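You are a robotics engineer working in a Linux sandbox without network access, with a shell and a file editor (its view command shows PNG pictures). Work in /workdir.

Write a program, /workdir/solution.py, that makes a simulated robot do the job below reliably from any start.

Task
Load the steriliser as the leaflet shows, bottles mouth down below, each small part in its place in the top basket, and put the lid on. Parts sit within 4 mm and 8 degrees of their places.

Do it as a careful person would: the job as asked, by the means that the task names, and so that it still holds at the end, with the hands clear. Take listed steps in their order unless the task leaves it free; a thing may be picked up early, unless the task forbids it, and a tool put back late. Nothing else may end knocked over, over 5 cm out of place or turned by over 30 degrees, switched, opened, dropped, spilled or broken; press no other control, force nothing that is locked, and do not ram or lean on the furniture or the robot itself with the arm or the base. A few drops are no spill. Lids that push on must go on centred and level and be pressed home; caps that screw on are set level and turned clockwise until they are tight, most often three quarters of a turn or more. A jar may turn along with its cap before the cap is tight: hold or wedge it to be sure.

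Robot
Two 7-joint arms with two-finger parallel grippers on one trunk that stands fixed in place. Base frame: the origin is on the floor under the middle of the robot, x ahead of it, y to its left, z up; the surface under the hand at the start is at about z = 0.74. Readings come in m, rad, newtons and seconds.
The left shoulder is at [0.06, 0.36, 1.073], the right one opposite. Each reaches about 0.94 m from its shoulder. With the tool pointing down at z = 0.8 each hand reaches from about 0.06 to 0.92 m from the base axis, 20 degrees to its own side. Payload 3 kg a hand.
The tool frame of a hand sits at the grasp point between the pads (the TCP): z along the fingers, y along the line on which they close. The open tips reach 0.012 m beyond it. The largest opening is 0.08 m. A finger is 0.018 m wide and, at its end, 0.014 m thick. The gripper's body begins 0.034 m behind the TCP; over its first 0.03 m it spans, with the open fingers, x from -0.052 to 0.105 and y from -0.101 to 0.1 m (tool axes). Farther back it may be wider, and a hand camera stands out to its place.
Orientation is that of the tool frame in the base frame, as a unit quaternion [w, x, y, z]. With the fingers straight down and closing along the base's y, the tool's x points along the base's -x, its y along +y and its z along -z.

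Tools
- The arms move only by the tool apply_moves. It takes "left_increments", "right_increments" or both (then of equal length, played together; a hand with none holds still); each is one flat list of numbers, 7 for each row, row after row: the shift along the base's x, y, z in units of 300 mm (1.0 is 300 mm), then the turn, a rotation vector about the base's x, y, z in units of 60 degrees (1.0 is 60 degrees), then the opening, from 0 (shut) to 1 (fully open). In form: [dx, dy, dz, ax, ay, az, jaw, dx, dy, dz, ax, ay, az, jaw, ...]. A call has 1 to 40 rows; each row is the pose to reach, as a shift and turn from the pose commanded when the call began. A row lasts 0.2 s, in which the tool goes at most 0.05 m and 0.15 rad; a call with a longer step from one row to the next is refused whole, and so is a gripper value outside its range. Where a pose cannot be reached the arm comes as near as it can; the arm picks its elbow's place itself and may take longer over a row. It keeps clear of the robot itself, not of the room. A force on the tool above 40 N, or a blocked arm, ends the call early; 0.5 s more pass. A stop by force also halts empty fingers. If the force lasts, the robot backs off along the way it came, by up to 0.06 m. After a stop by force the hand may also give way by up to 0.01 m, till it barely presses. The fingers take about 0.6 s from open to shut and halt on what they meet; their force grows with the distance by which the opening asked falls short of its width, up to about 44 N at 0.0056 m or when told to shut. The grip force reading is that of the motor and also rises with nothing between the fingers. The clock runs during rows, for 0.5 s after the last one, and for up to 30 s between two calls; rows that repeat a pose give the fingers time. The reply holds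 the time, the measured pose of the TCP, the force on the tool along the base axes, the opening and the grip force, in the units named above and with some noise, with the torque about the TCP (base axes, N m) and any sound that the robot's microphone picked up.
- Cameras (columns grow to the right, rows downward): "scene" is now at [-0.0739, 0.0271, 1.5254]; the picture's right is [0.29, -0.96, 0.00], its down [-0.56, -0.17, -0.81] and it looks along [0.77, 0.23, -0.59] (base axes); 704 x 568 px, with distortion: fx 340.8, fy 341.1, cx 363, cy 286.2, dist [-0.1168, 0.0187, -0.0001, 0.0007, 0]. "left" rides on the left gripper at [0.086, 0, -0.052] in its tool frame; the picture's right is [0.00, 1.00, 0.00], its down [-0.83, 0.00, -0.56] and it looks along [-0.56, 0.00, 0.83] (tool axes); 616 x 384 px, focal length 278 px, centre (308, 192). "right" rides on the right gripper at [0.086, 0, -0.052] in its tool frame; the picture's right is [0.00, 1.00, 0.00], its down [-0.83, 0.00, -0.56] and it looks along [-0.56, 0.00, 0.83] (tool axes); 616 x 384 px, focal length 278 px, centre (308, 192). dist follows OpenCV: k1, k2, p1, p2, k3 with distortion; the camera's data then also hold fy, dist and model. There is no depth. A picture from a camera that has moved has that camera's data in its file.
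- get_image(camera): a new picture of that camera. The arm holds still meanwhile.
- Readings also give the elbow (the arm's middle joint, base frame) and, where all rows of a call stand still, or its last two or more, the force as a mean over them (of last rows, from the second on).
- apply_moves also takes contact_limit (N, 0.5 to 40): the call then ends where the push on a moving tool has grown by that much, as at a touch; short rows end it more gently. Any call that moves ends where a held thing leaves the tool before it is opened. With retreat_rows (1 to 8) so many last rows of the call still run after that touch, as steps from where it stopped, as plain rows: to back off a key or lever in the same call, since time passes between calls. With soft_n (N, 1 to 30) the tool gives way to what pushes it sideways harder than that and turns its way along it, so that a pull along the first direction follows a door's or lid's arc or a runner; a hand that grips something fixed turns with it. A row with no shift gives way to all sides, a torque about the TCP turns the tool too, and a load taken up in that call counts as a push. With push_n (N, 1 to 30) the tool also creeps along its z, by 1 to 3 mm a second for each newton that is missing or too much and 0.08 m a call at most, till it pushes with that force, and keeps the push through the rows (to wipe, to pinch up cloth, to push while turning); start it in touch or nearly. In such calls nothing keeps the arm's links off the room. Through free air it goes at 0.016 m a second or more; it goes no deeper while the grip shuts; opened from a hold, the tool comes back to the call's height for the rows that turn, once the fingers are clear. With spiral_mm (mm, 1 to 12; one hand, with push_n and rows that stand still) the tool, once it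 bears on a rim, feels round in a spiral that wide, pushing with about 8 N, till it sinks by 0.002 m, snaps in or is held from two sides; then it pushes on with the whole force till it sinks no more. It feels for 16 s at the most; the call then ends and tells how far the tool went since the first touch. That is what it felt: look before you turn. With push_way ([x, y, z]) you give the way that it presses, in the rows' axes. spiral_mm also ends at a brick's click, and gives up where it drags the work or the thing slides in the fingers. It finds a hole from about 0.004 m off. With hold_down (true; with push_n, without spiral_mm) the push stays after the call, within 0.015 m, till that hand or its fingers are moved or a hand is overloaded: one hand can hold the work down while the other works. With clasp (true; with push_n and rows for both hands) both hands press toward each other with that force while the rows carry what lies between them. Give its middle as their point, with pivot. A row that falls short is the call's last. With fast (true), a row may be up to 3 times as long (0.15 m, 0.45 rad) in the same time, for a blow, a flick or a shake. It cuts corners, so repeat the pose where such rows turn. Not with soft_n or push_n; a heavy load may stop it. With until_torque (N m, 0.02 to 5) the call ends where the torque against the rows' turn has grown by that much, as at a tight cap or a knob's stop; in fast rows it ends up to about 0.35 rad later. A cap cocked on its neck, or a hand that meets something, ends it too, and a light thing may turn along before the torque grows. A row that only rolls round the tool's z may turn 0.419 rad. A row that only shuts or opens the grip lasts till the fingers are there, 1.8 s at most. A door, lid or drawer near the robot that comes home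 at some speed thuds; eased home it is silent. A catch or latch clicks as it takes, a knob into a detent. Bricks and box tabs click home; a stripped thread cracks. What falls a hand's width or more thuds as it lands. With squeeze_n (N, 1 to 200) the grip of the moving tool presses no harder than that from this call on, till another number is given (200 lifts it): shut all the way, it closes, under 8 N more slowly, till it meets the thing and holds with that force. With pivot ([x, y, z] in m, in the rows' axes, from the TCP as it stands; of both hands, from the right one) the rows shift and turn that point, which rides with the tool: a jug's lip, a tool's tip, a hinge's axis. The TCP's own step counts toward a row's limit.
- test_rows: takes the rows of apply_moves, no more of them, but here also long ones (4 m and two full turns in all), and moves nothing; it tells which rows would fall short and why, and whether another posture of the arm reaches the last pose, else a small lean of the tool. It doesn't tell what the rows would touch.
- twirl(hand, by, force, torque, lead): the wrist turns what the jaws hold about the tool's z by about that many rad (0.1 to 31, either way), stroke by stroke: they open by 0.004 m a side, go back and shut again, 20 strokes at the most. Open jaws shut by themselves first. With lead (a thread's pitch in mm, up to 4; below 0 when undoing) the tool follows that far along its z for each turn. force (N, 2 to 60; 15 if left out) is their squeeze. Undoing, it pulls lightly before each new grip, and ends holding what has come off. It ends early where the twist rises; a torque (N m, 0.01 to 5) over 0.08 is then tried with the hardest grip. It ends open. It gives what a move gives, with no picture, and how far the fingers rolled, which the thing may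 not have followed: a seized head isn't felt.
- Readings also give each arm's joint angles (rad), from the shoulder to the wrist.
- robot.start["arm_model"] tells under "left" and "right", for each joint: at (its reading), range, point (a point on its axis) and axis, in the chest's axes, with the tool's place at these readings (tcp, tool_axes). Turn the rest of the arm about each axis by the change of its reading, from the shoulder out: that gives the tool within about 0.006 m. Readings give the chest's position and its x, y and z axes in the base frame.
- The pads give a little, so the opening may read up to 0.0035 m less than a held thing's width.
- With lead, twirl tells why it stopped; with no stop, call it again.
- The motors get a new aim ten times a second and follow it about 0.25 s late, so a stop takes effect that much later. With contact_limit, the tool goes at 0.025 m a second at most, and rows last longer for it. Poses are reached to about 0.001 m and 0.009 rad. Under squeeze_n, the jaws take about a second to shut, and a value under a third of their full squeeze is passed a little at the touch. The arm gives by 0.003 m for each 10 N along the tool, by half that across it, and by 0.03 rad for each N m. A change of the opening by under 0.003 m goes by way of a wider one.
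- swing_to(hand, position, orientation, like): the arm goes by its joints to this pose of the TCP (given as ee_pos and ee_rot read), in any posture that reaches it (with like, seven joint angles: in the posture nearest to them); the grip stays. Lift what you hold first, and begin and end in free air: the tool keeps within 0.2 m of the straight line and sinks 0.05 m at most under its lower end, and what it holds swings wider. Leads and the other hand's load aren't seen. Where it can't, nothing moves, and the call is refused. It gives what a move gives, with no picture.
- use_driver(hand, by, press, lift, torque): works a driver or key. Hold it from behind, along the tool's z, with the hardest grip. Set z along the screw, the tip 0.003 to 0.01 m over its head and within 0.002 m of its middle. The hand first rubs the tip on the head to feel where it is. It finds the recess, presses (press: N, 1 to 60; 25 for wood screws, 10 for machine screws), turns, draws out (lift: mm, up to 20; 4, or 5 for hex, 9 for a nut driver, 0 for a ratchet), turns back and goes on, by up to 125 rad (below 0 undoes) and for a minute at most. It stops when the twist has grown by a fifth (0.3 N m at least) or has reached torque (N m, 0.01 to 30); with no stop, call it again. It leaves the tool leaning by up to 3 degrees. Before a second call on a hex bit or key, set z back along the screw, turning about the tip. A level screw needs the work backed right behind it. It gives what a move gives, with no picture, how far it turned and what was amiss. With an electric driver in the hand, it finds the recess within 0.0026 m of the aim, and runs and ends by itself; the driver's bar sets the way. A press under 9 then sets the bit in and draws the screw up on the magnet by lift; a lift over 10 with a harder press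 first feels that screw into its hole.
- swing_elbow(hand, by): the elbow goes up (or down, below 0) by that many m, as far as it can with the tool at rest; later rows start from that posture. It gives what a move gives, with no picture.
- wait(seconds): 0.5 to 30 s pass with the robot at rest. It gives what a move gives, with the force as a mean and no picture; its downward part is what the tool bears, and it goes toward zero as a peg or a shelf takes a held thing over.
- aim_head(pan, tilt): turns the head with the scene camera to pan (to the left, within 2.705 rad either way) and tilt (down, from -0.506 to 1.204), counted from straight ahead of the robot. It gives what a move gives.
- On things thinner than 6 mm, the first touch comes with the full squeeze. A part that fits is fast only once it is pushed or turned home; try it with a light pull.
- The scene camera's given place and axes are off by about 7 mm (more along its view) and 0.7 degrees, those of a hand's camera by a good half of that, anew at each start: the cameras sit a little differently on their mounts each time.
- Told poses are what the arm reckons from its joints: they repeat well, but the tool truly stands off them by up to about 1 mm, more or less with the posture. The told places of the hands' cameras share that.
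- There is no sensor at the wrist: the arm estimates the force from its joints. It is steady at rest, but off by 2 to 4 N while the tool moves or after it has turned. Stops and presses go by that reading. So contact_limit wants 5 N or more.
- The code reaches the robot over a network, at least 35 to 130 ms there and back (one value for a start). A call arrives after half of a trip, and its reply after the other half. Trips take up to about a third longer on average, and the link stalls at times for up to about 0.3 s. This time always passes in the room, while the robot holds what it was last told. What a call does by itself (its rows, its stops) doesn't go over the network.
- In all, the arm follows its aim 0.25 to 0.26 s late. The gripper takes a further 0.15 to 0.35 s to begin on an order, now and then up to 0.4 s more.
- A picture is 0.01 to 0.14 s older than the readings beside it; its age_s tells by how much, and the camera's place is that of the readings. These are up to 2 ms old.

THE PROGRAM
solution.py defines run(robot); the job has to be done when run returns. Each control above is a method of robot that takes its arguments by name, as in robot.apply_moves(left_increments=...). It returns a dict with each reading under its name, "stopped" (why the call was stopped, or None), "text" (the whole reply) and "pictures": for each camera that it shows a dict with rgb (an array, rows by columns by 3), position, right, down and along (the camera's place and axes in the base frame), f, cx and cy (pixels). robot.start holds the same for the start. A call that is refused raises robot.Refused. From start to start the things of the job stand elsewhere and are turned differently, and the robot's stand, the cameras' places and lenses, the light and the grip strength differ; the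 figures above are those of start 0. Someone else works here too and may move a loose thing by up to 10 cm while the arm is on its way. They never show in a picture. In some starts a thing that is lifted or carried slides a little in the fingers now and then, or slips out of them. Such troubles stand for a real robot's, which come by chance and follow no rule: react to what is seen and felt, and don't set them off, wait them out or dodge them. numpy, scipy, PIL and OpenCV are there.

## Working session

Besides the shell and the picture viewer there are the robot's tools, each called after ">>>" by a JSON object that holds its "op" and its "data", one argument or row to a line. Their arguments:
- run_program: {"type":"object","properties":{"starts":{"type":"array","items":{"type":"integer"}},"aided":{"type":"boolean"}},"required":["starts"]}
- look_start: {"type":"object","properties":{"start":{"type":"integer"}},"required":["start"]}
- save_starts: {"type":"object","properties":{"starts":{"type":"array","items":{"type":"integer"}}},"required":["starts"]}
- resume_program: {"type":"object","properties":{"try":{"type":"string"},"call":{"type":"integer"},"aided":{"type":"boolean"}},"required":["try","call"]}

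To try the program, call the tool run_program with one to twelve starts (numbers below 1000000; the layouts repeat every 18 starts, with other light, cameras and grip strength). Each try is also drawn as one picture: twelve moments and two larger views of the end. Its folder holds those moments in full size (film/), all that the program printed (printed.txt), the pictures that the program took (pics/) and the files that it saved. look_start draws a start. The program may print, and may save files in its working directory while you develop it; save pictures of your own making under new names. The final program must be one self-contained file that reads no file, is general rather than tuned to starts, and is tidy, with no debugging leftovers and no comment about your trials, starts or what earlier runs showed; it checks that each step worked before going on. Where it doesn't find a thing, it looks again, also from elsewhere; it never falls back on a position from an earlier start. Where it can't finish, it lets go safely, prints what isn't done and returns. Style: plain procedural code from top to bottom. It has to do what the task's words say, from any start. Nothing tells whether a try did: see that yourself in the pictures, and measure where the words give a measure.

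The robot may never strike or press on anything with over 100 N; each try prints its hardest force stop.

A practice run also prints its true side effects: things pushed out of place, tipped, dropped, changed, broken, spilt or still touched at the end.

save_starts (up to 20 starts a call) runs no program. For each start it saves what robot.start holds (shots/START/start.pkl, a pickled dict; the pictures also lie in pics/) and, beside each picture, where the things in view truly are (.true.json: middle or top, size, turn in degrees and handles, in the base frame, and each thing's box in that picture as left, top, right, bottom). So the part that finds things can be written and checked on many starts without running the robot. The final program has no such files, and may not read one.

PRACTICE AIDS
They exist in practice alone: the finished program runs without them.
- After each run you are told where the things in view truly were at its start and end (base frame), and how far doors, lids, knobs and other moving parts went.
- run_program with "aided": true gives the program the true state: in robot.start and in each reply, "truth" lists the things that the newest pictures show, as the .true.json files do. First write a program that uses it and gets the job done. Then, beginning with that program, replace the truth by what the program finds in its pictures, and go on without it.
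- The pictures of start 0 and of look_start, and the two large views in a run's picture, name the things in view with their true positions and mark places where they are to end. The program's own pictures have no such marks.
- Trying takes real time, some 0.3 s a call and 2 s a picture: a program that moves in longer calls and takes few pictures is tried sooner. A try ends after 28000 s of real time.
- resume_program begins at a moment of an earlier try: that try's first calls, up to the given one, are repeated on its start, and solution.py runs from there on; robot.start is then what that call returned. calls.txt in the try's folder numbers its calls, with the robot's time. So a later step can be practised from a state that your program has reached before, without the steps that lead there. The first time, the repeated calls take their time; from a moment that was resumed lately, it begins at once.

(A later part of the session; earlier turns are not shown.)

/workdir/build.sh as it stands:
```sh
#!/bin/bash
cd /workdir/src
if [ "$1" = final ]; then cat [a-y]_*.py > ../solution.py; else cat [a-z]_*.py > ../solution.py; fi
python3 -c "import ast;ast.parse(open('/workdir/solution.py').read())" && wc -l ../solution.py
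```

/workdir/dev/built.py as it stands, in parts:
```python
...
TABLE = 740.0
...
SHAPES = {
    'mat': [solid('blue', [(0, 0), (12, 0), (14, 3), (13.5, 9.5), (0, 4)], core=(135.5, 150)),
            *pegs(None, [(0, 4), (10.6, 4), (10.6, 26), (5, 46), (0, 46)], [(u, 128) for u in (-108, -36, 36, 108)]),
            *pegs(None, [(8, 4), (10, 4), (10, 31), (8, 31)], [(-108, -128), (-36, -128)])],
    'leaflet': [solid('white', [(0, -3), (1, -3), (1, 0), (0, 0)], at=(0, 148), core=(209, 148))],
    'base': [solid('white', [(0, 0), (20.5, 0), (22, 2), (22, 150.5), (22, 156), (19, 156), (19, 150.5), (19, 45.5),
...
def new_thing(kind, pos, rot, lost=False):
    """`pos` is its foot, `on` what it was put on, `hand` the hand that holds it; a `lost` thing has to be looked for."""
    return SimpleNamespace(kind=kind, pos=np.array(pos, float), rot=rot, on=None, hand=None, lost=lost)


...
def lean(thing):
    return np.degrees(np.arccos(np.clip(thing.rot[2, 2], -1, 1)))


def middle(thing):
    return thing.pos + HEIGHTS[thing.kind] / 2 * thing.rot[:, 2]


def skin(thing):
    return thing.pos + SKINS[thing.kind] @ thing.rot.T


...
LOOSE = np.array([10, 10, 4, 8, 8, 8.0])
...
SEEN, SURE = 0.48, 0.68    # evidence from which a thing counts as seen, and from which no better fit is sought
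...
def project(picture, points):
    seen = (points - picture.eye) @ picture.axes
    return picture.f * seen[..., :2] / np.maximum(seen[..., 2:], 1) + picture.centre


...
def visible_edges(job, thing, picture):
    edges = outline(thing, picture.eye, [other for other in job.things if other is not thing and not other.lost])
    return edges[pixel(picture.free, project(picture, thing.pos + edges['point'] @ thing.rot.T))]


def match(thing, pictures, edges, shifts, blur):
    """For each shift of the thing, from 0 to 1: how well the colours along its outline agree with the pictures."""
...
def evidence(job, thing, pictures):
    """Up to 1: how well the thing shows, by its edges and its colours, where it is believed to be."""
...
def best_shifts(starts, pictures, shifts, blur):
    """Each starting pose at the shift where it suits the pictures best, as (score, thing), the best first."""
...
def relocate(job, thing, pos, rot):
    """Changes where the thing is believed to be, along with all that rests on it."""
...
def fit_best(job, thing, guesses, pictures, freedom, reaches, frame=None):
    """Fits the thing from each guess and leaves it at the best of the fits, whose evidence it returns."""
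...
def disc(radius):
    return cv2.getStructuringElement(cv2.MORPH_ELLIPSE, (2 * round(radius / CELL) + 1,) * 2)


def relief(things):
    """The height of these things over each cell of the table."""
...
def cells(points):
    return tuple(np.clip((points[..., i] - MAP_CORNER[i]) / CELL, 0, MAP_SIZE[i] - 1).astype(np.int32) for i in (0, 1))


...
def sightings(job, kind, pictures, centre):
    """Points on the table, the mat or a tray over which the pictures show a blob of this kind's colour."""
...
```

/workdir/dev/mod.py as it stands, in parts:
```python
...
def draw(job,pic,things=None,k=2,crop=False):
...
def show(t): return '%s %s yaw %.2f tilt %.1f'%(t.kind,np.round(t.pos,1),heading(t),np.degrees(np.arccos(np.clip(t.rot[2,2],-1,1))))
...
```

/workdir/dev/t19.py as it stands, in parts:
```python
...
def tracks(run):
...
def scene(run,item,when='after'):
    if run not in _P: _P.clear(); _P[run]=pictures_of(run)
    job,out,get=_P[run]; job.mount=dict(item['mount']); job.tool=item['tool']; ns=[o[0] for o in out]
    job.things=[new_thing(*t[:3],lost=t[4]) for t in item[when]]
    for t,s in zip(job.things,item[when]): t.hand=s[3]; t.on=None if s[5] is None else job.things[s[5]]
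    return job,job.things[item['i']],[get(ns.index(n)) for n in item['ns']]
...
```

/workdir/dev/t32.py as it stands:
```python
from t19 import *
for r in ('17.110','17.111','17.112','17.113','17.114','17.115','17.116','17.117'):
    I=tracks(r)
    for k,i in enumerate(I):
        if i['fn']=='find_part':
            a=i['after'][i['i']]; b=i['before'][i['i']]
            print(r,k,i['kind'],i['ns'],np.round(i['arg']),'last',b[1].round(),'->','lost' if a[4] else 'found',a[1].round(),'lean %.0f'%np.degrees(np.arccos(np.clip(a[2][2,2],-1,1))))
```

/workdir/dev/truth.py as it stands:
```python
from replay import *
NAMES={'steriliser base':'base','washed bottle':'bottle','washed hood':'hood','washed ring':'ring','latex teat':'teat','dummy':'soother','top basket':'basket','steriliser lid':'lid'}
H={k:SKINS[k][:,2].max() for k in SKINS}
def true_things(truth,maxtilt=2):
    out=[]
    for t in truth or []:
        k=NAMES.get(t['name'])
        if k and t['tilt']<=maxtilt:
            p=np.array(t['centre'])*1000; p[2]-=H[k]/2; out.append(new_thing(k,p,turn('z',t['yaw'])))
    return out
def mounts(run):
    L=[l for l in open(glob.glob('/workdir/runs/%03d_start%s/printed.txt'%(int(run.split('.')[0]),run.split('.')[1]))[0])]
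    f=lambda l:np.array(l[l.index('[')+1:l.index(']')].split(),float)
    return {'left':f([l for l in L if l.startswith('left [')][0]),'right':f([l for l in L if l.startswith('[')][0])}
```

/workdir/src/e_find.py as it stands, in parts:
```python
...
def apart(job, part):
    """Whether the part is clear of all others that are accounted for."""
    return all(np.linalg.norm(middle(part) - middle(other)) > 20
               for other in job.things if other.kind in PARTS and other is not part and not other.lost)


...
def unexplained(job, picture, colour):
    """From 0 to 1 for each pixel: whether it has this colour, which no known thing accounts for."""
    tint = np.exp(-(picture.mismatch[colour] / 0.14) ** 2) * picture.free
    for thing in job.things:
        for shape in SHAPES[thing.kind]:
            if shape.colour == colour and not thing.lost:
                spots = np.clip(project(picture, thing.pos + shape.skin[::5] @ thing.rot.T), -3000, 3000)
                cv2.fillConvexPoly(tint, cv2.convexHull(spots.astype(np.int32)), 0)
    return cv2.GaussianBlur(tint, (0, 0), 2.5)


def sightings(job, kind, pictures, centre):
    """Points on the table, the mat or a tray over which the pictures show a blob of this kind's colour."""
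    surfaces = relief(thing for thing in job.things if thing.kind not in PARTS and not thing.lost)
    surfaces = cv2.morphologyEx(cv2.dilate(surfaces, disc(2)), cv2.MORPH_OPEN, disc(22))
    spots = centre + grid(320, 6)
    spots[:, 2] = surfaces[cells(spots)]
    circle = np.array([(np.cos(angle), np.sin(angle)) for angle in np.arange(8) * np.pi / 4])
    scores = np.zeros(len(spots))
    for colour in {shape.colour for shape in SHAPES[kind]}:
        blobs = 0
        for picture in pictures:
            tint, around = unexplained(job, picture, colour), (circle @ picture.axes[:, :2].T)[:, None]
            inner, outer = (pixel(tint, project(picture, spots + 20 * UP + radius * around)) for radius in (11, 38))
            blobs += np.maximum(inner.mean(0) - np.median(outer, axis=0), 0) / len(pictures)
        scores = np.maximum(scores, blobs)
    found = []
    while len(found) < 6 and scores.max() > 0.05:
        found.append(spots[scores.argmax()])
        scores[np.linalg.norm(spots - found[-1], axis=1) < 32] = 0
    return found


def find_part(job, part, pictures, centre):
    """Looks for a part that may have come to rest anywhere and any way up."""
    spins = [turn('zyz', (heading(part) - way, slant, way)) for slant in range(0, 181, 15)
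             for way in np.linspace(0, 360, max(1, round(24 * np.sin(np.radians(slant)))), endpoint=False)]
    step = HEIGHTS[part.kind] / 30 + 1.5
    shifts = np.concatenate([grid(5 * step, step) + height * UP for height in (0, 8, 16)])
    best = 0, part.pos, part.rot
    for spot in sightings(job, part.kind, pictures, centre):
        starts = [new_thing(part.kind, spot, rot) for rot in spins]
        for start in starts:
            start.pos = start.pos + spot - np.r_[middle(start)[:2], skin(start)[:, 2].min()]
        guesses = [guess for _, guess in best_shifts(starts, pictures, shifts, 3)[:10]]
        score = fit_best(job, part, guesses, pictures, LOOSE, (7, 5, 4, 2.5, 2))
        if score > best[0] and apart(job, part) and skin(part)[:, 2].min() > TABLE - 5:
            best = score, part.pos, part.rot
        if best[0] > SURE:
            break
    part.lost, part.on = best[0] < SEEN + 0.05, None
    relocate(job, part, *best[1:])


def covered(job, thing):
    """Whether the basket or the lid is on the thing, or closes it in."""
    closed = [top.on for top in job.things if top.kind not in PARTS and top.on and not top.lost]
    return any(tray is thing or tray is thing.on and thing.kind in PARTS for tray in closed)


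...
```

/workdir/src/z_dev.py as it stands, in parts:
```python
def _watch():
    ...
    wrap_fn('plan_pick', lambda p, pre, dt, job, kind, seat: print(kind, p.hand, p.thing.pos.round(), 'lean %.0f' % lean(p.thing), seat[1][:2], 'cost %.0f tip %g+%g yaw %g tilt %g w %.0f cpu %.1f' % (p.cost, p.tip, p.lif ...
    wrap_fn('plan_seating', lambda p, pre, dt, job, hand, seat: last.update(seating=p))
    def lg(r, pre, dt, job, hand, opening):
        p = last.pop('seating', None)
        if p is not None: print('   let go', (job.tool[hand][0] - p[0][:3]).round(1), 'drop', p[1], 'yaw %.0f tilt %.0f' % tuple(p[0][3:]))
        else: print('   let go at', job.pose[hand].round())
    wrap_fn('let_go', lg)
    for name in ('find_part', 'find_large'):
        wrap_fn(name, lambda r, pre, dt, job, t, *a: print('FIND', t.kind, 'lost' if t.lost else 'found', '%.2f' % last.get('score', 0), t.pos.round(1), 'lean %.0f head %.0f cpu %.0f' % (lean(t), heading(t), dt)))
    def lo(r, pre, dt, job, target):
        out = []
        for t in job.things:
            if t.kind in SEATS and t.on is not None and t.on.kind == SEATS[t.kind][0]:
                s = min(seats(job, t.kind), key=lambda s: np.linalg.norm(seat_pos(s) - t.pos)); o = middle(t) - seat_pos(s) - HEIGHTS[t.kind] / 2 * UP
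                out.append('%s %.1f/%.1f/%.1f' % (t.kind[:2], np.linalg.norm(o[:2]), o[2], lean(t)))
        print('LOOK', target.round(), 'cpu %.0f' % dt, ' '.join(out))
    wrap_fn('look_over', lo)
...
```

```bash
cd /workdir/dev && sed -i "s/'17.110',//" t32.py && python3 t32.py; for s in 111 112 113 114 115 116 117; do grep -H "DROP" ../runs/017_start$s/printed.txt; done
```

```text
17.111 74 soother [193, 195, 197] [617. -99. 840.] last [617. -99. 946.] -> found [616. -98. 894.] lean 2
17.111 94 hood [239, 241, 243] [ 710. -176.  840.] last [ 710. -176.  912.] -> found [ 710. -176.  751.] lean 17
17.112 41 ring [113, 115, 117] [ 692. -102.  840.] last [ 692. -102.  944.] -> found [679. -70. 919.] lean 159
17.112 50 ring [145, 147, 149] [ 418. -205.  762.] last [ 418. -205.  762.] -> lost [ 584. -470.  793.] lean 118
17.112 51 ring [152, 154, 156] [ 400. -110.  740.] last [ 584. -470.  793.] -> lost [ 647. -154.  782.] lean 98
17.112 52 ring [159, 161, 163] [ 400. -330.  740.] last [ 647. -154.  782.] -> lost [ 598. -489.  767.] lean 93
17.112 59 ring [166, 171, 173] [ 660. -110.  740.] last [ 598. -489.  767.] -> found [ 390. -187.  761.] lean 179
17.112 64 ring [185, 190, 192] [ 411. -201.  762.] last [ 411. -201.  762.] -> lost [ 572. -460.  767.] lean 62
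17.112 65 ring [195, 197, 199] [ 400. -110.  740.] last [ 572. -460.  767.] -> lost [ 609. -144.  773.] lean 84
17.112 66 ring [202, 204, 206] [ 400. -330.  740.] last [ 609. -144.  773.] -> lost [ 595. -152.  764.] lean 99
17.113 62 teat [162, 164, 166] [694. -81. 840.] last [694. -81. 941.] -> found [ 688. -140.  758.] lean 95
17.113 72 teat [177, 179, 181] [ 683. -350.  759.] last [ 683. -350.  759.] -> found [ 684. -343.  758.] lean 104
17.113 82 teat [193, 195, 197] [ 682. -347.  759.] last [ 682. -347.  759.] -> found [ 671. -342.  758.] lean 100
17.113 92 teat [209, 211, 213] [ 683. -348.  760.] last [ 683. -348.  760.] -> found [ 674. -343.  759.] lean 106
17.113 102 teat [225, 227, 229] [ 683. -348.  759.] last [ 683. -348.  759.] -> found [ 672. -342.  760.] lean 107
17.113 112 teat [241, 243, 245] [ 682. -348.  759.] last [ 682. -348.  759.] -> found [ 671. -341.  760.] lean 107
17.113 122 teat [257, 259, 261] [ 683. -347.  759.] last [ 683. -347.  759.] -> found [ 672. -342.  758.] lean 101
17.113 132 teat [273, 275, 277] [ 682. -348.  759.] last [ 682. -348.  759.] -> found [ 673. -343.  759.] lean 106
17.114 39 ring [117, 119, 121] [669.  64. 840.] last [669.  64. 961.] -> found [695.  55. 915.] lean 179
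17.114 44 ring [133, 135, 137] [ 446. -269.  765.] last [ 446. -269.  765.] -> lost [ 768. -441.  766.] lean 149
17.114 45 ring [140, 142, 144] [ 400. -330.  740.] last [ 768. -441.  766.] -> lost [ 305. -451.  767.] lean 80
17.114 46 ring [147, 149, 151] [ 400. -110.  740.] last [ 305. -451.  767.] -> found [532. 202. 780.] lean 74
17.114 50 ring [157, 159, 161] [532. 202. 780.] last [532. 202. 780.] -> found [766. 435. 779.] lean 133
17.114 54 ring [165, 167] [766. 435. 779.] last [766. 435. 779.] -> found [997. 547. 802.] lean 138
17.115 43 ring [113, 115, 117] [ 692. -181.  840.] last [ 692. -181.  907.] -> found [ 698. -158.  747.] lean 21
17.115 83 soother [209, 211, 213] [ 582. -105.  840.] last [ 582. -105.  928.] -> found [ 583. -105.  739.] lean 4
17.115 97 hood [237, 239, 241] [ 765. -209.  743.] last [ 766. -210.  743.] -> found [ 796. -216.  744.] lean 2
17.116 72 soother [185, 187, 189] [655. 111. 840.] last [655. 111. 958.] -> found [656. 121. 897.] lean 61
17.116 93 soother [214, 216, 218] [653. -76. 840.] last [653. -76. 946.] -> found [658. -51. 934.] lean 151
17.116 102 soother [229, 231, 233] [ 654. -240.  767.] last [ 654. -240.  767.] -> found [ 660. -247.  747.] lean 61
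17.116 124 hood [272, 274, 276] [ 764. -430.  744.] last [ 763. -430.  744.] -> found [ 715. -408.  744.] lean 1
17.116 140 hood [318, 320, 322] [ 718. -290.  824.] last [ 718. -290.  824.] -> found [ 718. -290.  744.] lean 1
17.117 68 soother [183, 185, 187] [598. -28. 840.] last [598. -28. 942.] -> found [604. -44. 895.] lean 33
17.117 84 hood [220, 222, 224] [737. -86. 840.] last [737. -86. 920.] -> found [738. -86. 741.] lean 2
../runs/017_start111/printed.txt:DROP soother [616. -98. 947.]
../runs/017_start111/printed.txt:DROP hood [ 709. -176.  912.]
../runs/017_start112/printed.txt:DROP ring [ 692. -102.  944.]
../runs/017_start113/printed.txt:DROP teat [694. -81. 941.]
../runs/017_start114/printed.txt:DROP ring [669.  64. 961.]
../runs/017_start115/printed.txt:DROP ring [ 692. -181.  907.]
../runs/017_start115/printed.txt:DROP soother [ 581. -105.  928.]
../runs/017_start116/printed.txt:DROP soother [655. 111. 958.]
../runs/017_start116/printed.txt:DROP hood [ 718. -290.  824.]
../runs/017_start117/printed.txt:DROP soother [598. -27. 942.]
../runs/017_start117/printed.txt:DROP hood [737. -86. 920.]
```

```bash
cd /workdir/dev && cat > t33.py <<'E'
from t19 import *
ims=[]
for run,k in (('17.112',50),('17.112',64),('17.114',44)):
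    it=tracks(run)[k]; job,t,P=scene(run,it,'before'); row=[]
    for p in P:
        c=project(p,middle(t)).astype(int); im=np.pad(np.clip(p.smooth*1.3,0,255).astype(np.uint8),((80,80),(80,80),(0,0)))[c[1]+20:c[1]+140,c[0]+20:c[0]+140]
        mm=np.pad(np.clip(255*np.exp(-(p.mismatch['orange']/0.14)**2),0,255).astype(np.uint8),80)[c[1]+20:c[1]+140,c[0]+20:c[0]+140]
        row+=[cv2.resize(im,None,fx=2,fy=2,interpolation=cv2.INTER_CUBIC),cv2.resize(np.dstack([mm]*3),None,fx=2,fy=2)]
    ims.append(np.hstack(row)); print([ (x['name'],x['centre'],x['tilt']) for x in P[0].truth if 'ring' in x['name']])
cv2.imwrite('/tmp/a.png',np.vstack(ims)[...,::-1])
E
python3 t33.py
```

```text
[('washed ring', [0.7, -0.212, 0.754], 0), ('washed ring', [0.39, -0.187, 0.75], 180), ('washed ring', [0.648, 0.069, 0.904], 0), ('washed ring', [0.7, -0.428, 0.754], 0)]
[('washed ring', [0.7, -0.212, 0.754], 0), ('washed ring', [0.384, -0.188, 0.75], 180), ('washed ring', [0.648, 0.069, 0.904], 0), ('washed ring', [0.7, -0.428, 0.754], 0)]
[('washed ring', [0.736, -0.162, 0.754], 0), ('washed ring', [0.459, -0.303, 0.75], 180), ('washed ring', [0.714, 0.095, 0.904], 0), ('washed ring', [0.736, -0.378, 0.754], 0)]
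```

View /tmp/a.png

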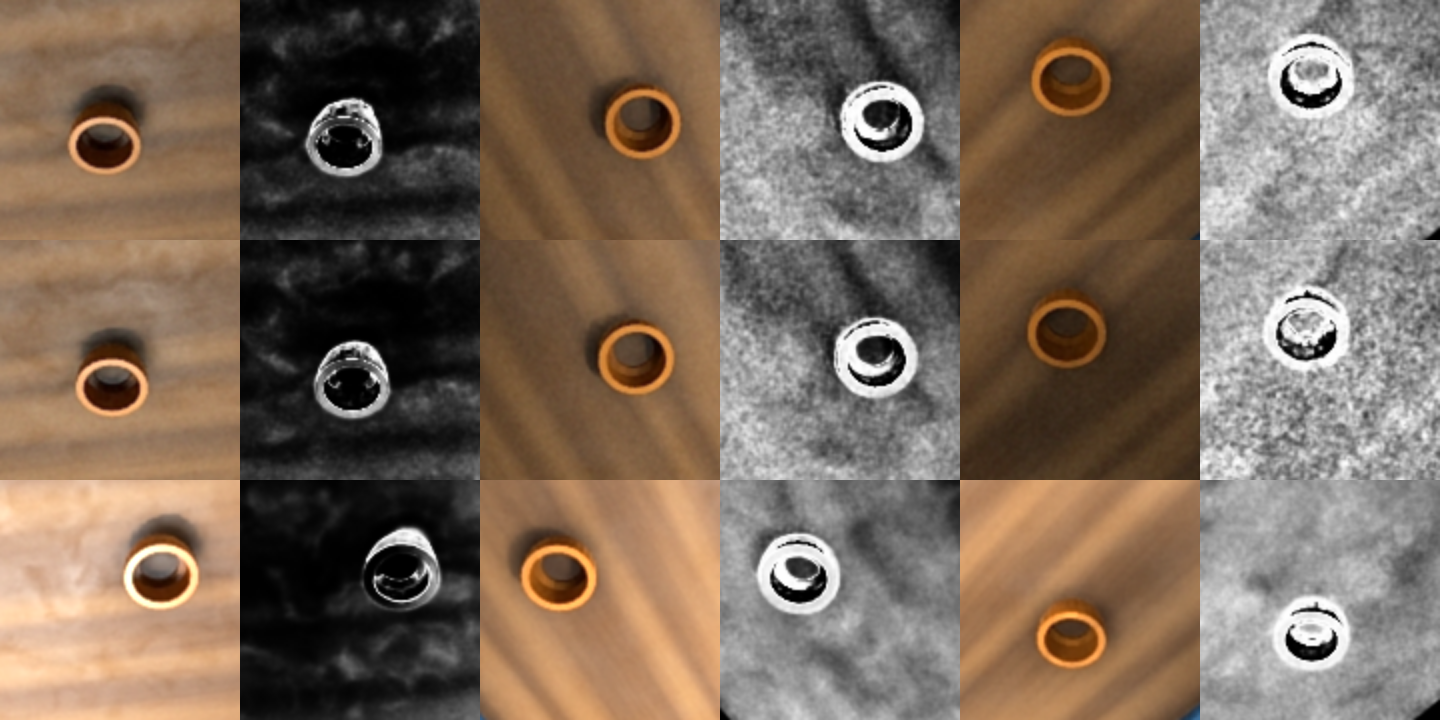

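```bash
cd /workdir/dev && grep -v "^  #\|^ *$\|track3" ../runs/017_start112/printed.txt | sed -n '/DROP/,$p' | head -24 | cut -c1-150; cat > t34.py <<'E'
from t19 import *
KN={v:k for k,v in NAMES.items()}
def unexplained2(job, picture, colour):
    around = cv2.medianBlur(picture.smooth.astype(np.uint8), 71)
    standing_out = np.linalg.norm(np.log((picture.smooth + 6) / (around + 6.0)), axis=-1)
    tint = np.exp(-(picture.mismatch[colour] / W) ** 2) * np.minimum(standing_out / S, 1) * picture.free
    for thing in job.things:
        for shape in SHAPES[thing.kind]:
            if shape.colour == colour and not thing.lost:
                spots = np.clip(project(picture, thing.pos + shape.skin[::5] @ thing.rot.T), -3000, 3000)
                cv2.fillConvexPoly(tint, cv2.convexHull(spots.astype(np.int32)), 0)
    return cv2.GaussianBlur(tint, (0, 0), 2.5)
old=built.unexplained
for run in ('17.111','17.112','17.113','17.114','17.115','17.116','17.117'):
    for k,it in enumerate(tracks(run)):
        if it['fn']!='find_part' or run=='17.113' and k>75: continue
        job,t,P=scene(run,it,'after'); ev=[evidence(job,t,[p]) for p in P]; found=not t.lost; m=middle(t)
        tr={'17.112':(388,-187),'17.114':(459,-303)}.get(run) if k>42 else m[:2]
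        job,t,P=scene(run,it,'before'); out=[]
        for f,W,S in ((old,0,0),(unexplained2,0.14,0.5),(unexplained2,0.2,0.5),(unexplained2,0.2,0.8)):
            built.unexplained=f; s=sightings(job,t.kind,P,it['arg']); d=[np.linalg.norm(x[:2]-tr) for x in s]
            out.append('%d/%d:%.0f'%(np.argmin(d),len(d),min(d)) if d and min(d)<30 else '-/%d'%len(d))
        print(run,k,t.kind,'found' if found else 'lost','FALSE' if np.linalg.norm(m[:2]-tr)>10 else '',np.round(ev,2),out,flush=True)
E
python3 t34.py
```

```text
DROP ring [ 692. -102.  944.]
   let go [   4.8 -105.    50. ] drop 0 yaw 13 tilt 0
Looking again: a ring slipped out of the fingers
FIND ring found 0.78 [679.3 -70.2 919.4] lean 159 head 95 cpu 5
LOOK [ 692. -102.  840.] cpu 6 ba 1.3/0.9/0.1 bo 0.4/0.6/0.2 bo 0.8/0.9/0.5 bo 0.5/0.1/0.4 bo 0.7/0.3/0.4 ri 0.6/0.0/0.2
ring right [679. -70. 919.] lean 159 [ 0. 56.] cost 232 tip 1+4 yaw -30 tilt 0 w 45 cpu 0.1
   track1 ring 0.81 [-0.1  0.2  0.2] [-0.1  0.3  0.1]
Looking again: a ring cannot be seated as it is held
   in hand ring 0.38 UNSEEN [0. 0. 0.] [0. 0. 0.]
   let go at [ 410. -200.  767.  -30.   50.]
LOOK [ 411. -201.  764.] cpu 1 ba 1.3/0.9/0.1 bo 0.4/0.6/0.2 bo 0.8/0.9/0.5 bo 0.5/0.1/0.4 bo 0.7/0.3/0.4 ri 0.6/0.0/0.2
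ring right [ 398. -187.  762.] lean 111 [ 0. 56.] cost 113 tip 1+-4 yaw -30 tilt 10 w 42 cpu 0.2
   track1 ring 0.54 [-1.8  1.8 -0.3] [ 0.3 -0.2 -1.1]
Looking again: a ring cannot be seated as it is held
   in hand ring 0.48 [-7.6  0.1 -4.2] [ 0.4 -7.2 -0.5]
   let go at [ 403. -197.  769.  -30.   50.]
FIND ring lost 0.33 [ 583.7 -470.2  792.6] lean 118 head -13 cpu 16
LOOK [ 418. -205.  762.] cpu 16 ba 1.3/0.9/0.1 bo 0.4/0.6/0.2 bo 0.8/0.9/0.5 bo 0.5/0.1/0.4 bo 0.7/0.3/0.4 ri 0.6/0.0/0.2
FIND ring lost 0.26 [ 646.9 -153.9  782.2] lean 98 head 2 cpu 17
LOOK [ 400. -110.  740.] cpu 18 ba 1.3/0.9/0.1 bo 0.4/0.6/0.2 bo 0.8/0.9/0.5 bo 0.5/0.1/0.4 bo 0.7/0.3/0.4 ri 0.6/0.0/0.2
FIND ring lost 0.28 [ 598.1 -488.9  767.2] lean 93 head 0 cpu 18
LOOK [ 400. -330.  740.] cpu 19 ba 1.3/0.9/0.1 bo 0.4/0.6/0.2 bo 0.8/0.9/0.5 bo 0.5/0.1/0.4 bo 0.7/0.3/0.4 ri 0.6/0.0/0.2
FIND ring found 0.49 [ 390.4 -186.9  760.8] lean 179 head -60 cpu 18
LOOK [ 660. -110.  740.] cpu 19 ba 1.3/0.9/0.1 bo 0.4/0.6/0.2 bo 0.8/0.9/0.5 bo 0.5/0.1/0.4 bo 0.7/0.3/0.4 ri 0.6/0.0/0.1Traceback (most recent call last):
  File "/workdir/dev/t34.py", line 21, in <module>
    built.unexplained=f; s=sightings(job,t.kind,P,it['arg']); d=[np.linalg.norm(x[:2]-tr) for x in s]
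                                                                                ~~~~~^~~
TypeError: unsupported operand type(s) for -: 'float' and 'NoneType'
```

```bash
cd /workdir/dev && sed -i "s/.get(run) if k>42 else m\[:2\]/.get(run,m[:2]) if k>42 else m[:2]/" t34.py && python3 t34.py
```

```text
17.111 74 soother found  [0.62 0.53 0.63] ['0/6:0', '0/6:0', '0/6:0', '0/6:0']
17.111 94 hood found  [0.84 0.91 0.88] ['0/6:0', '0/6:6', '0/6:6', '0/6:6']
17.112 41 ring found  [0.8  0.74 0.76] ['1/6:8', '0/6:8', '0/6:8', '0/6:8']
17.112 50 ring lost FALSE [-0.04  0.57  0.27] ['-/6', '0/6:13', '0/6:13', '0/6:13']
17.112 51 ring lost FALSE [ 0.    0.54 -0.12] ['-/6', '0/6:13', '0/6:13', '0/6:13']
17.112 52 ring lost FALSE [0.18 0.45 0.32] ['-/6', '0/6:11', '0/6:13', '0/6:13']
17.112 59 ring found  [0.45 0.64 0.68] ['3/6:20', '0/6:20', '0/6:20', '0/6:20']
17.112 64 ring lost FALSE [0.1  0.48 0.3 ] ['-/6', '0/6:8', '0/6:8', '0/6:9']
17.112 65 ring lost FALSE [0.61 0.11 0.17] ['-/6', '0/6:8', '0/6:6', '0/6:6']
17.112 66 ring lost FALSE [0.23 0.23 0.48] ['-/6', '0/6:11', '0/6:11', '0/6:13']
17.113 62 teat found  [0.63 0.72 0.  ] ['0/6:8', '0/6:8', '0/6:8', '0/6:8']
17.113 72 teat found  [0.62 0.76 0.7 ] ['0/6:8', '0/6:8', '0/6:8', '0/6:8']
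17.114 39 ring found  [0.8  0.7  0.66] ['2/6:10', '1/6:10', '1/6:10', '0/6:10']
17.114 44 ring lost FALSE [0.   0.3  0.58] ['-/6', '0/6:11', '0/6:9', '0/6:9']
17.114 45 ring lost FALSE [-0.01  0.6   0.63] ['-/6', '0/6:11', '0/6:11', '0/6:11']
17.114 46 ring found FALSE [0.55 0.   0.  ] ['-/6', '0/6:10', '0/6:10', '0/6:9']
17.114 50 ring found FALSE [0.   0.41 0.72] ['-/6', '-/6', '-/6', '-/6']
17.114 54 ring found FALSE [0.57 0.65] ['-/6', '-/6', '-/6', '-/6']
17.115 43 ring found  [0.8  0.81 0.89] ['0/6:9', '0/6:7', '0/6:9', '0/6:9']
17.115 83 soother found  [0.8  0.86 0.  ] ['0/6:0', '0/6:0', '0/6:0', '0/6:0']
17.115 97 hood found  [0.83 0.9  0.93] ['0/6:1', '0/6:1', '0/6:1', '0/6:7']
17.116 72 soother found  [0.63 0.59 0.51] ['0/6:7', '0/6:7', '0/6:7', '0/6:7']
17.116 93 soother found  [0.7  0.8  0.75] ['0/6:4', '0/6:4', '0/6:4', '0/6:4']
17.116 102 soother found  [0.64 0.68 0.87] ['0/6:10', '0/6:10', '0/6:8', '0/6:8']
17.116 124 hood found  [0.88 0.9  0.93] ['0/6:2', '0/6:2', '0/6:2', '0/6:2']
17.116 140 hood found  [0.87 0.91 0.93] ['0/6:1', '0/6:1', '0/6:1', '0/6:1']
17.117 68 soother found  [0.68 0.62 0.76] ['0/6:6', '0/6:6', '0/6:6', '0/6:6']
17.117 84 hood found  [0.91 0.89 0.  ] ['0/6:0', '0/6:0', '0/6:0', '0/6:0']
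```

```bash
cd /workdir && python3 - <<'E'
p='src/e_find.py'; s=open(p).read()
s=s.replace('''    """From 0 to 1 for each pixel: whether it has this colour, which no known thing accounts for."""
    tint = np.exp(-(picture.mismatch[colour] / 0.14) ** 2) * picture.free
''','''    """From 0 to 1 for each pixel: whether it stands out in this colour, which no known thing accounts for."""
    around = cv2.medianBlur(picture.smooth.astype(np.uint8), 71)
    standing_out = np.minimum(np.linalg.norm(np.log((picture.smooth + 6) / (around + 6.0)), axis=-1) / 0.8, 1)
    tint = np.exp(-(picture.mismatch[colour] / 0.2) ** 2) * standing_out * picture.free
''')
old=s[s.index("    best = 0, part.pos, part.rot\n"):s.index('def covered(')]
new='''    ground = cv2.dilate(relief(thing for thing in job.things if not thing.lost), disc(4))
    best = SEEN + 0.05, part.pos, part.rot
    for spot in sightings(job, part.kind, pictures, centre):
        starts = [new_thing(part.kind, spot, rot) for rot in spins]
        for start in starts:
            start.pos = start.pos + spot - np.r_[middle(start)[:2], skin(start)[:, 2].min()]
        guesses = [guess for _, guess in best_shifts(starts, pictures, shifts, 3)[:10]]
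        score, points = fit_best(job, part, guesses, pictures, LOOSE, (7, 5, 4, 2.5, 2)), skin(part)
        resting = points[:, 2].min() > TABLE - 5 and (points[:, 2] - ground[cells(points)]).min() < 5
        if score > best[0] and resting and apart(job, part):
            best, part.lost, part.on = (score, part.pos, part.rot), False, None
        if best[0] > SURE:
            break
    relocate(job, part, *best[1:])


'''
s=s.replace(old,new); open(p,'w').write(s)
E
cd dev; cat > t35.py <<'E'
from t19 import *
import inspect
src=inspect.getsource(built.sightings).replace("found.append(spots[scores.argmax()])","found.append(spots[scores.argmax()]); SC.append(round(float(scores.max()),2))")
built.SC=SC=[]; exec(src,built.__dict__)
for run in sys.argv[1:]:
    for k,it in enumerate(tracks(run)):
        if it['fn']!='find_part' or run=='17.113' and k>75: continue
        job,t,P=scene(run,it,'after'); m=middle(t)
        tr={'17.112':(388,-187),'17.114':(459,-303)}.get(run,m[:2]) if k>42 else m[:2]
        job,t,P=scene(run,it,'before'); SC.clear(); t0=time.time(); built.find_part(job,t,P,it['arg'])
        print(run,k,t.kind,'lost' if t.lost else 'found %.0f lean %.0f ev %.2f'%(np.linalg.norm(middle(t)[:2]-tr),lean(t),evidence(job,t,P)),SC,'cpu %.0f'%(time.time()-t0),flush=True)
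E
(python3 t35.py 17.111 17.112 17.113 17.117 > /tmp/a.txt 2>&1 &); python3 t35.py 17.114 17.115 17.116; sleep 20; cat /tmp/a.txt
```

```text
17.114 39 ring found 0 lean 179 ev 0.74 [0.5, 0.48, 0.38, 0.38, 0.3, 0.29] cpu 3
17.114 44 ring found 1 lean 180 ev 0.77 [0.42, 0.25, 0.23, 0.23, 0.22, 0.2] cpu 3
17.114 45 ring found 0 lean 179 ev 0.82 [0.4, 0.23, 0.23, 0.16, 0.16, 0.15] cpu 3
17.114 46 ring found 0 lean 179 ev 0.77 [0.5, 0.19, 0.16, 0.15, 0.15, 0.14] cpu 3
17.114 50 ring found 468 lean 63 ev 0.55 [0.28, 0.2, 0.2, 0.17, 0.16, 0.16] cpu 16
17.114 54 ring found 999 lean 139 ev 0.60 [0.69, 0.66, 0.64, 0.59, 0.59, 0.53] cpu 11
17.115 43 ring found 0 lean 21 ev 0.86 [0.71, 0.35, 0.32, 0.31, 0.31, 0.3] cpu 3
17.115 83 soother found 0 lean 4 ev 0.85 [0.5, 0.24, 0.23, 0.23, 0.22, 0.19] cpu 4
17.115 97 hood found 0 lean 1 ev 0.91 [0.85, 0.3, 0.26, 0.19, 0.18, 0.18] cpu 3
17.116 72 soother found 0 lean 61 ev 0.59 [0.43, 0.34, 0.3, 0.27, 0.24, 0.23] cpu 21
17.116 93 soother found 0 lean 151 ev 0.77 [0.5, 0.32, 0.29, 0.28, 0.28, 0.25] cpu 4
17.116 102 soother found 0 lean 62 ev 0.75 [0.55, 0.26, 0.24, 0.23, 0.21, 0.21] cpu 4
17.116 124 hood found 0 lean 1 ev 0.93 [0.86, 0.42, 0.31, 0.29, 0.27, 0.26] cpu 3
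17.116 140 hood found 0 lean 1 ev 0.93 [0.87, 0.39, 0.32, 0.28, 0.26, 0.24] cpu 2
17.111 74 soother found 0 lean 2 ev 0.62 [0.49, 0.28, 0.25, 0.25, 0.24, 0.23] cpu 20
17.111 94 hood found 0 lean 17 ev 0.91 [0.85, 0.27, 0.22, 0.18, 0.16, 0.13] cpu 3
17.112 41 ring found 0 lean 159 ev 0.78 [0.48, 0.39, 0.32, 0.3, 0.24, 0.24] cpu 3
17.112 50 ring found 2 lean 179 ev 0.78 [0.42, 0.28, 0.24, 0.22, 0.21, 0.2] cpu 3
17.112 51 ring found 2 lean 180 ev 0.79 [0.45, 0.27, 0.22, 0.18, 0.17, 0.16] cpu 3
17.112 52 ring found 2 lean 179 ev 0.77 [0.47, 0.27, 0.22, 0.21, 0.2, 0.17] cpu 3
17.112 59 ring found 2 lean 179 ev 0.64 [0.43, 0.26, 0.24, 0.18, 0.18, 0.17] cpu 17
17.112 64 ring found 3 lean 180 ev 0.76 [0.43, 0.25, 0.21, 0.21, 0.2, 0.17] cpu 3
17.112 65 ring found 3 lean 180 ev 0.79 [0.41, 0.25, 0.21, 0.18, 0.16, 0.15] cpu 3
17.112 66 ring found 3 lean 180 ev 0.76 [0.46, 0.27, 0.22, 0.21, 0.19, 0.17] cpu 3
17.113 62 teat found 0 lean 95 ev 0.70 [0.38, 0.31, 0.29, 0.25, 0.24, 0.22] cpu 3
17.113 72 teat found 0 lean 104 ev 0.72 [0.57, 0.26, 0.21, 0.21, 0.21, 0.19] cpu 3
17.117 68 soother found 0 lean 33 ev 0.71 [0.56, 0.29, 0.26, 0.23, 0.21, 0.21] cpu 4
17.117 84 hood found 0 lean 2 ev 0.92 [0.64, 0.24, 0.22, 0.21, 0.16, 0.16] cpu 3
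```

```bash
cd /workdir/dev && cat > t36.py <<'E'
from t19 import *
ims=[]
for run,k in (('17.114',50),('17.114',54),('17.114',44),('17.116',72),('17.111',74),('17.113',62)):
    it=tracks(run)[k]; job,t,P=scene(run,it,'before'); find_part(job,t,P,it['arg']); row=[]
    for p in P:
        c=project(p,middle(t)).astype(int); im=np.pad(draw(job,p,[t],k=2),((400,400),(400,400),(0,0)))[max(2*c[1]+330,0):,max(2*c[0]+330,0):][:140,:140]
        row+=[im if im.shape==(140,140,3) else np.zeros((140,140,3),np.uint8)]
    row+=[row[0]*0]*(3-len(row))
    ims.append(np.hstack(row)); print(run,k,show(t),[round(evidence(job,t,[p]),2) for p in P],match(t,P,[visible_edges(job,t,p) for p in P],np.zeros((1,3)),2).round(2),[len(visible_edges(job,t,p)) for p in P])
cv2.imwrite('/tmp/a.png',cv2.resize(np.hstack([np.vstack(ims[:3]),np.vstack(ims[3:])]),None,fx=1.5,fy=1.5)[...,::-1])
E
python3 t36.py
```

```text
17.114 50 ring [528.  157.3 754.2] yaw -85.29 tilt 63.4 [np.float64(0.0), np.float64(0.46), np.float64(0.63)] [0.52] [0, 139, 136]
17.114 54 ring [998.  542.1 800.9] yaw -61.18 tilt 138.8 [np.float64(0.61), np.float64(0.56)] [0.52] [103, 114]
17.114 44 ring [ 458.8 -303.5  761. ] yaw 47.56 tilt 179.8 [np.float64(0.78), np.float64(0.76), np.float64(0.73)] [0.57] [152, 153, 145]
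17.116 72 soother [655.9 121.3 896.6] yaw -112.05 tilt 60.8 [np.float64(0.63), np.float64(0.59), np.float64(0.51)] [0.84] [98, 107, 95]
17.111 74 soother [616.2 -97.9 894.4] yaw -87.16 tilt 1.8 [np.float64(0.62), np.float64(0.53), np.float64(0.63)] [0.73] [96, 82, 103]
17.113 62 teat [ 687.7 -140.4  758.2] yaw 80.58 tilt 94.7 [np.float64(0.63), np.float64(0.72), np.float64(0.0)] [0.79] [75, 106, 0]
```

View /tmp/a.png

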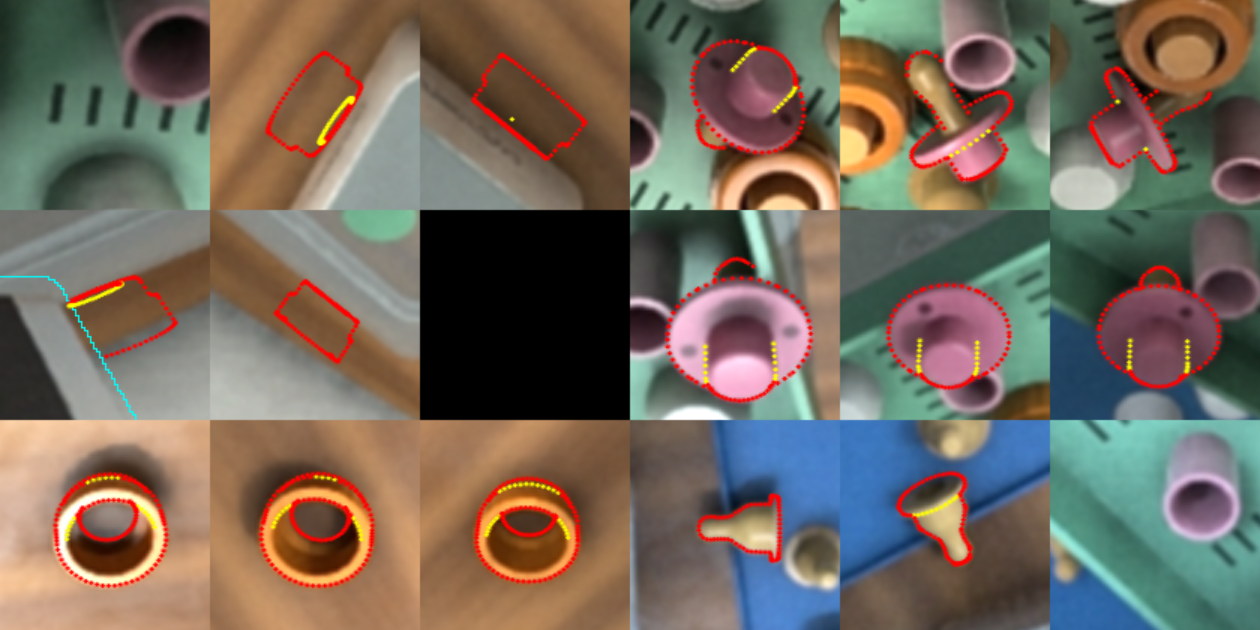

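```bash
cd /workdir && python3 - <<'E'
p='src/e_find.py'; s=open(p).read()
s=s.replace("    best = SEEN + 0.05, part.pos, part.rot\n","    best = SURE - 0.05, part.pos, part.rot\n")
s=s.replace('''        resting = points''','''        edges = [visible_edges(job, part, picture) for picture in pictures]
        score += np.clip(match(part, pictures, edges, np.zeros((1, 3)), 2)[0] - 0.55, 0, 0.1)
        resting = points''')
s=s.replace("        if best[0] > SURE:\n            break\n    relocate(job, part","        if best[0] > SURE + 0.1:\n            break\n    relocate(job, part")
open(p,'w').write(s)
E
cd dev; (python3 t35.py 17.111 17.112 17.113 17.117 > /tmp/a.txt 2>&1 &); python3 t35.py 17.114 17.115 17.116 | cut -d'[' -f1; sleep 30; cut -d'[' -f1 /tmp/a.txt
```

```text
17.114 39 ring found 0 lean 179 ev 0.74 
17.114 44 ring found 1 lean 180 ev 0.77 
17.114 45 ring found 0 lean 179 ev 0.82 
17.114 46 ring found 0 lean 179 ev 0.77 
17.114 50 ring lost 
17.114 54 ring lost 
17.115 43 ring found 0 lean 21 ev 0.86 
17.115 83 soother found 0 lean 4 ev 0.85 
17.115 97 hood found 0 lean 1 ev 0.91 
17.116 72 soother found 0 lean 61 ev 0.59 
17.116 93 soother found 0 lean 151 ev 0.77 
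17.116 102 soother found 0 lean 62 ev 0.75 
17.116 124 hood found 0 lean 1 ev 0.93 
17.116 140 hood found 0 lean 1 ev 0.93 
17.111 74 soother found 0 lean 2 ev 0.62 
17.111 94 hood found 0 lean 17 ev 0.91 
17.112 41 ring found 0 lean 159 ev 0.78 
17.112 50 ring found 2 lean 179 ev 0.78 
17.112 51 ring found 2 lean 180 ev 0.79 
17.112 52 ring found 2 lean 179 ev 0.77 
17.112 59 ring found 2 lean 179 ev 0.64 
17.112 64 ring found 3 lean 180 ev 0.76 
17.112 65 ring found 3 lean 180 ev 0.79 
17.112 66 ring found 3 lean 180 ev 0.76 
17.113 62 teat found 0 lean 95 ev 0.70 
17.113 72 teat found 0 lean 104 ev 0.72 
17.117 68 soother found 0 lean 33 ev 0.71 
17.117 84 hood found 0 lean 2 ev 0.92 
```

```bash
cd /workdir && ./build.sh && cat dev/odd.py
```

```text
1533 ../solution.py
import sys,re,glob,os
from truth import *
def verdict(d):
    """last true pose of everything that is up in the steriliser, against the seats"""
    if not os.path.exists(d+'/log.pkl'): return
    st,log=pickle.load(open(d+'/log.pkl','rb')); seen=[]
    for n,(name,kw,r) in enumerate(log):
        if name=='get_image':
            for t in r.get('truth') or []:
                k=NAMES.get(t['name'])
                if k: seen.append((n+1,k,np.array(t['centre'])*1000,t['tilt'],t['yaw']))
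    if not seen: return
    last=lambda k:([(0,k,np.zeros(3))]+[s for s in seen if s[1]==k])[-1]
    b=last('base'); out=[]
    for k,(own,spots) in SEATS.items():
        o=b; z=740
        if own=='basket':
            z=889.5; o=last('basket') if last('basket')[2][2]>900 and last('basket')[2][2]<921 else b
        row=[]
        for sp in spots:
            p=np.r_[o[2][:2],z]+turn('z',o[4])@sp+UP*H[k]/2
            c=[s for s in seen if s[1]==k and np.linalg.norm(s[2]-p)<20]
            if not c: row.append('?'); continue
            s=c[-1]; e=s[2]-p; bad=np.linalg.norm(e)>3.2 or s[3]>5
            row.append(('!' if bad else '')+'%.1f/%.0f/%.0f'%(np.linalg.norm(e[:2]),e[2],s[3])+('/y%.0f@%d'%(wrap(s[4]-o[4],180),s[0]) if k in('basket','lid') else '/y%.0f'%wrap(s[4]-o[4],180) if k=='soother' else ''))
        out.append(k[:2]+' '+' '.join(row))
    print('  TRUE',' | '.join(out))
for d in sorted(glob.glob('/workdir/runs/%03d_*'%int(sys.argv[1]))):
    if len(sys.argv)>2 and d.split('start')[-1] not in sys.argv[2].split(','): continue
    print('==',d.split('/')[-1]); head=''; nfind=0
    for l in open(d+'/printed.txt'):
        l=l.rstrip()
        if not l: continue
        v=re.findall(r'\[([^\]]*)\]',l); f=lambda s:max(abs(float(x)) for x in s.split())
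        if ' cost ' in l:
            head=l
            if int(l.split('lean')[1].split()[0])>3: print(l[:150]); head=''
            continue
        odd=not l.startswith(('   track','   in hand','   let go','LOOK','left [','[','survey','FIND','The ster'))
        if l.startswith('FIND'): nfind+=1; odd=nfind>4 or 'lost' in l
        if l.startswith(('   in hand','   track')):
            sc=float(re.search(r' (-?\d\.\d\d)',l).group(1)); odd=sc<0.58 or f(v[0])>4 or f(v[1])>7
        if l.startswith('   let go'): odd='drop' not in l or abs(float(v[0].split()[2])-float(l.split('drop')[1].split()[0]))>5
        if l.startswith('LOOK'):
            w=[m for m in re.findall(r'(\w\w) ([\d.]+)/(-?[\d.]+)/([\d.]+)',l) if float(m[1])>2.6 or abs(float(m[2]))>2 or float(m[3])>5]
            if w: print('LOOK',w)
        if l.startswith('calls'): head=''
        if odd:
            if head: print(head[:150]); head=''
            print(l[:190])
    verdict(d)
```

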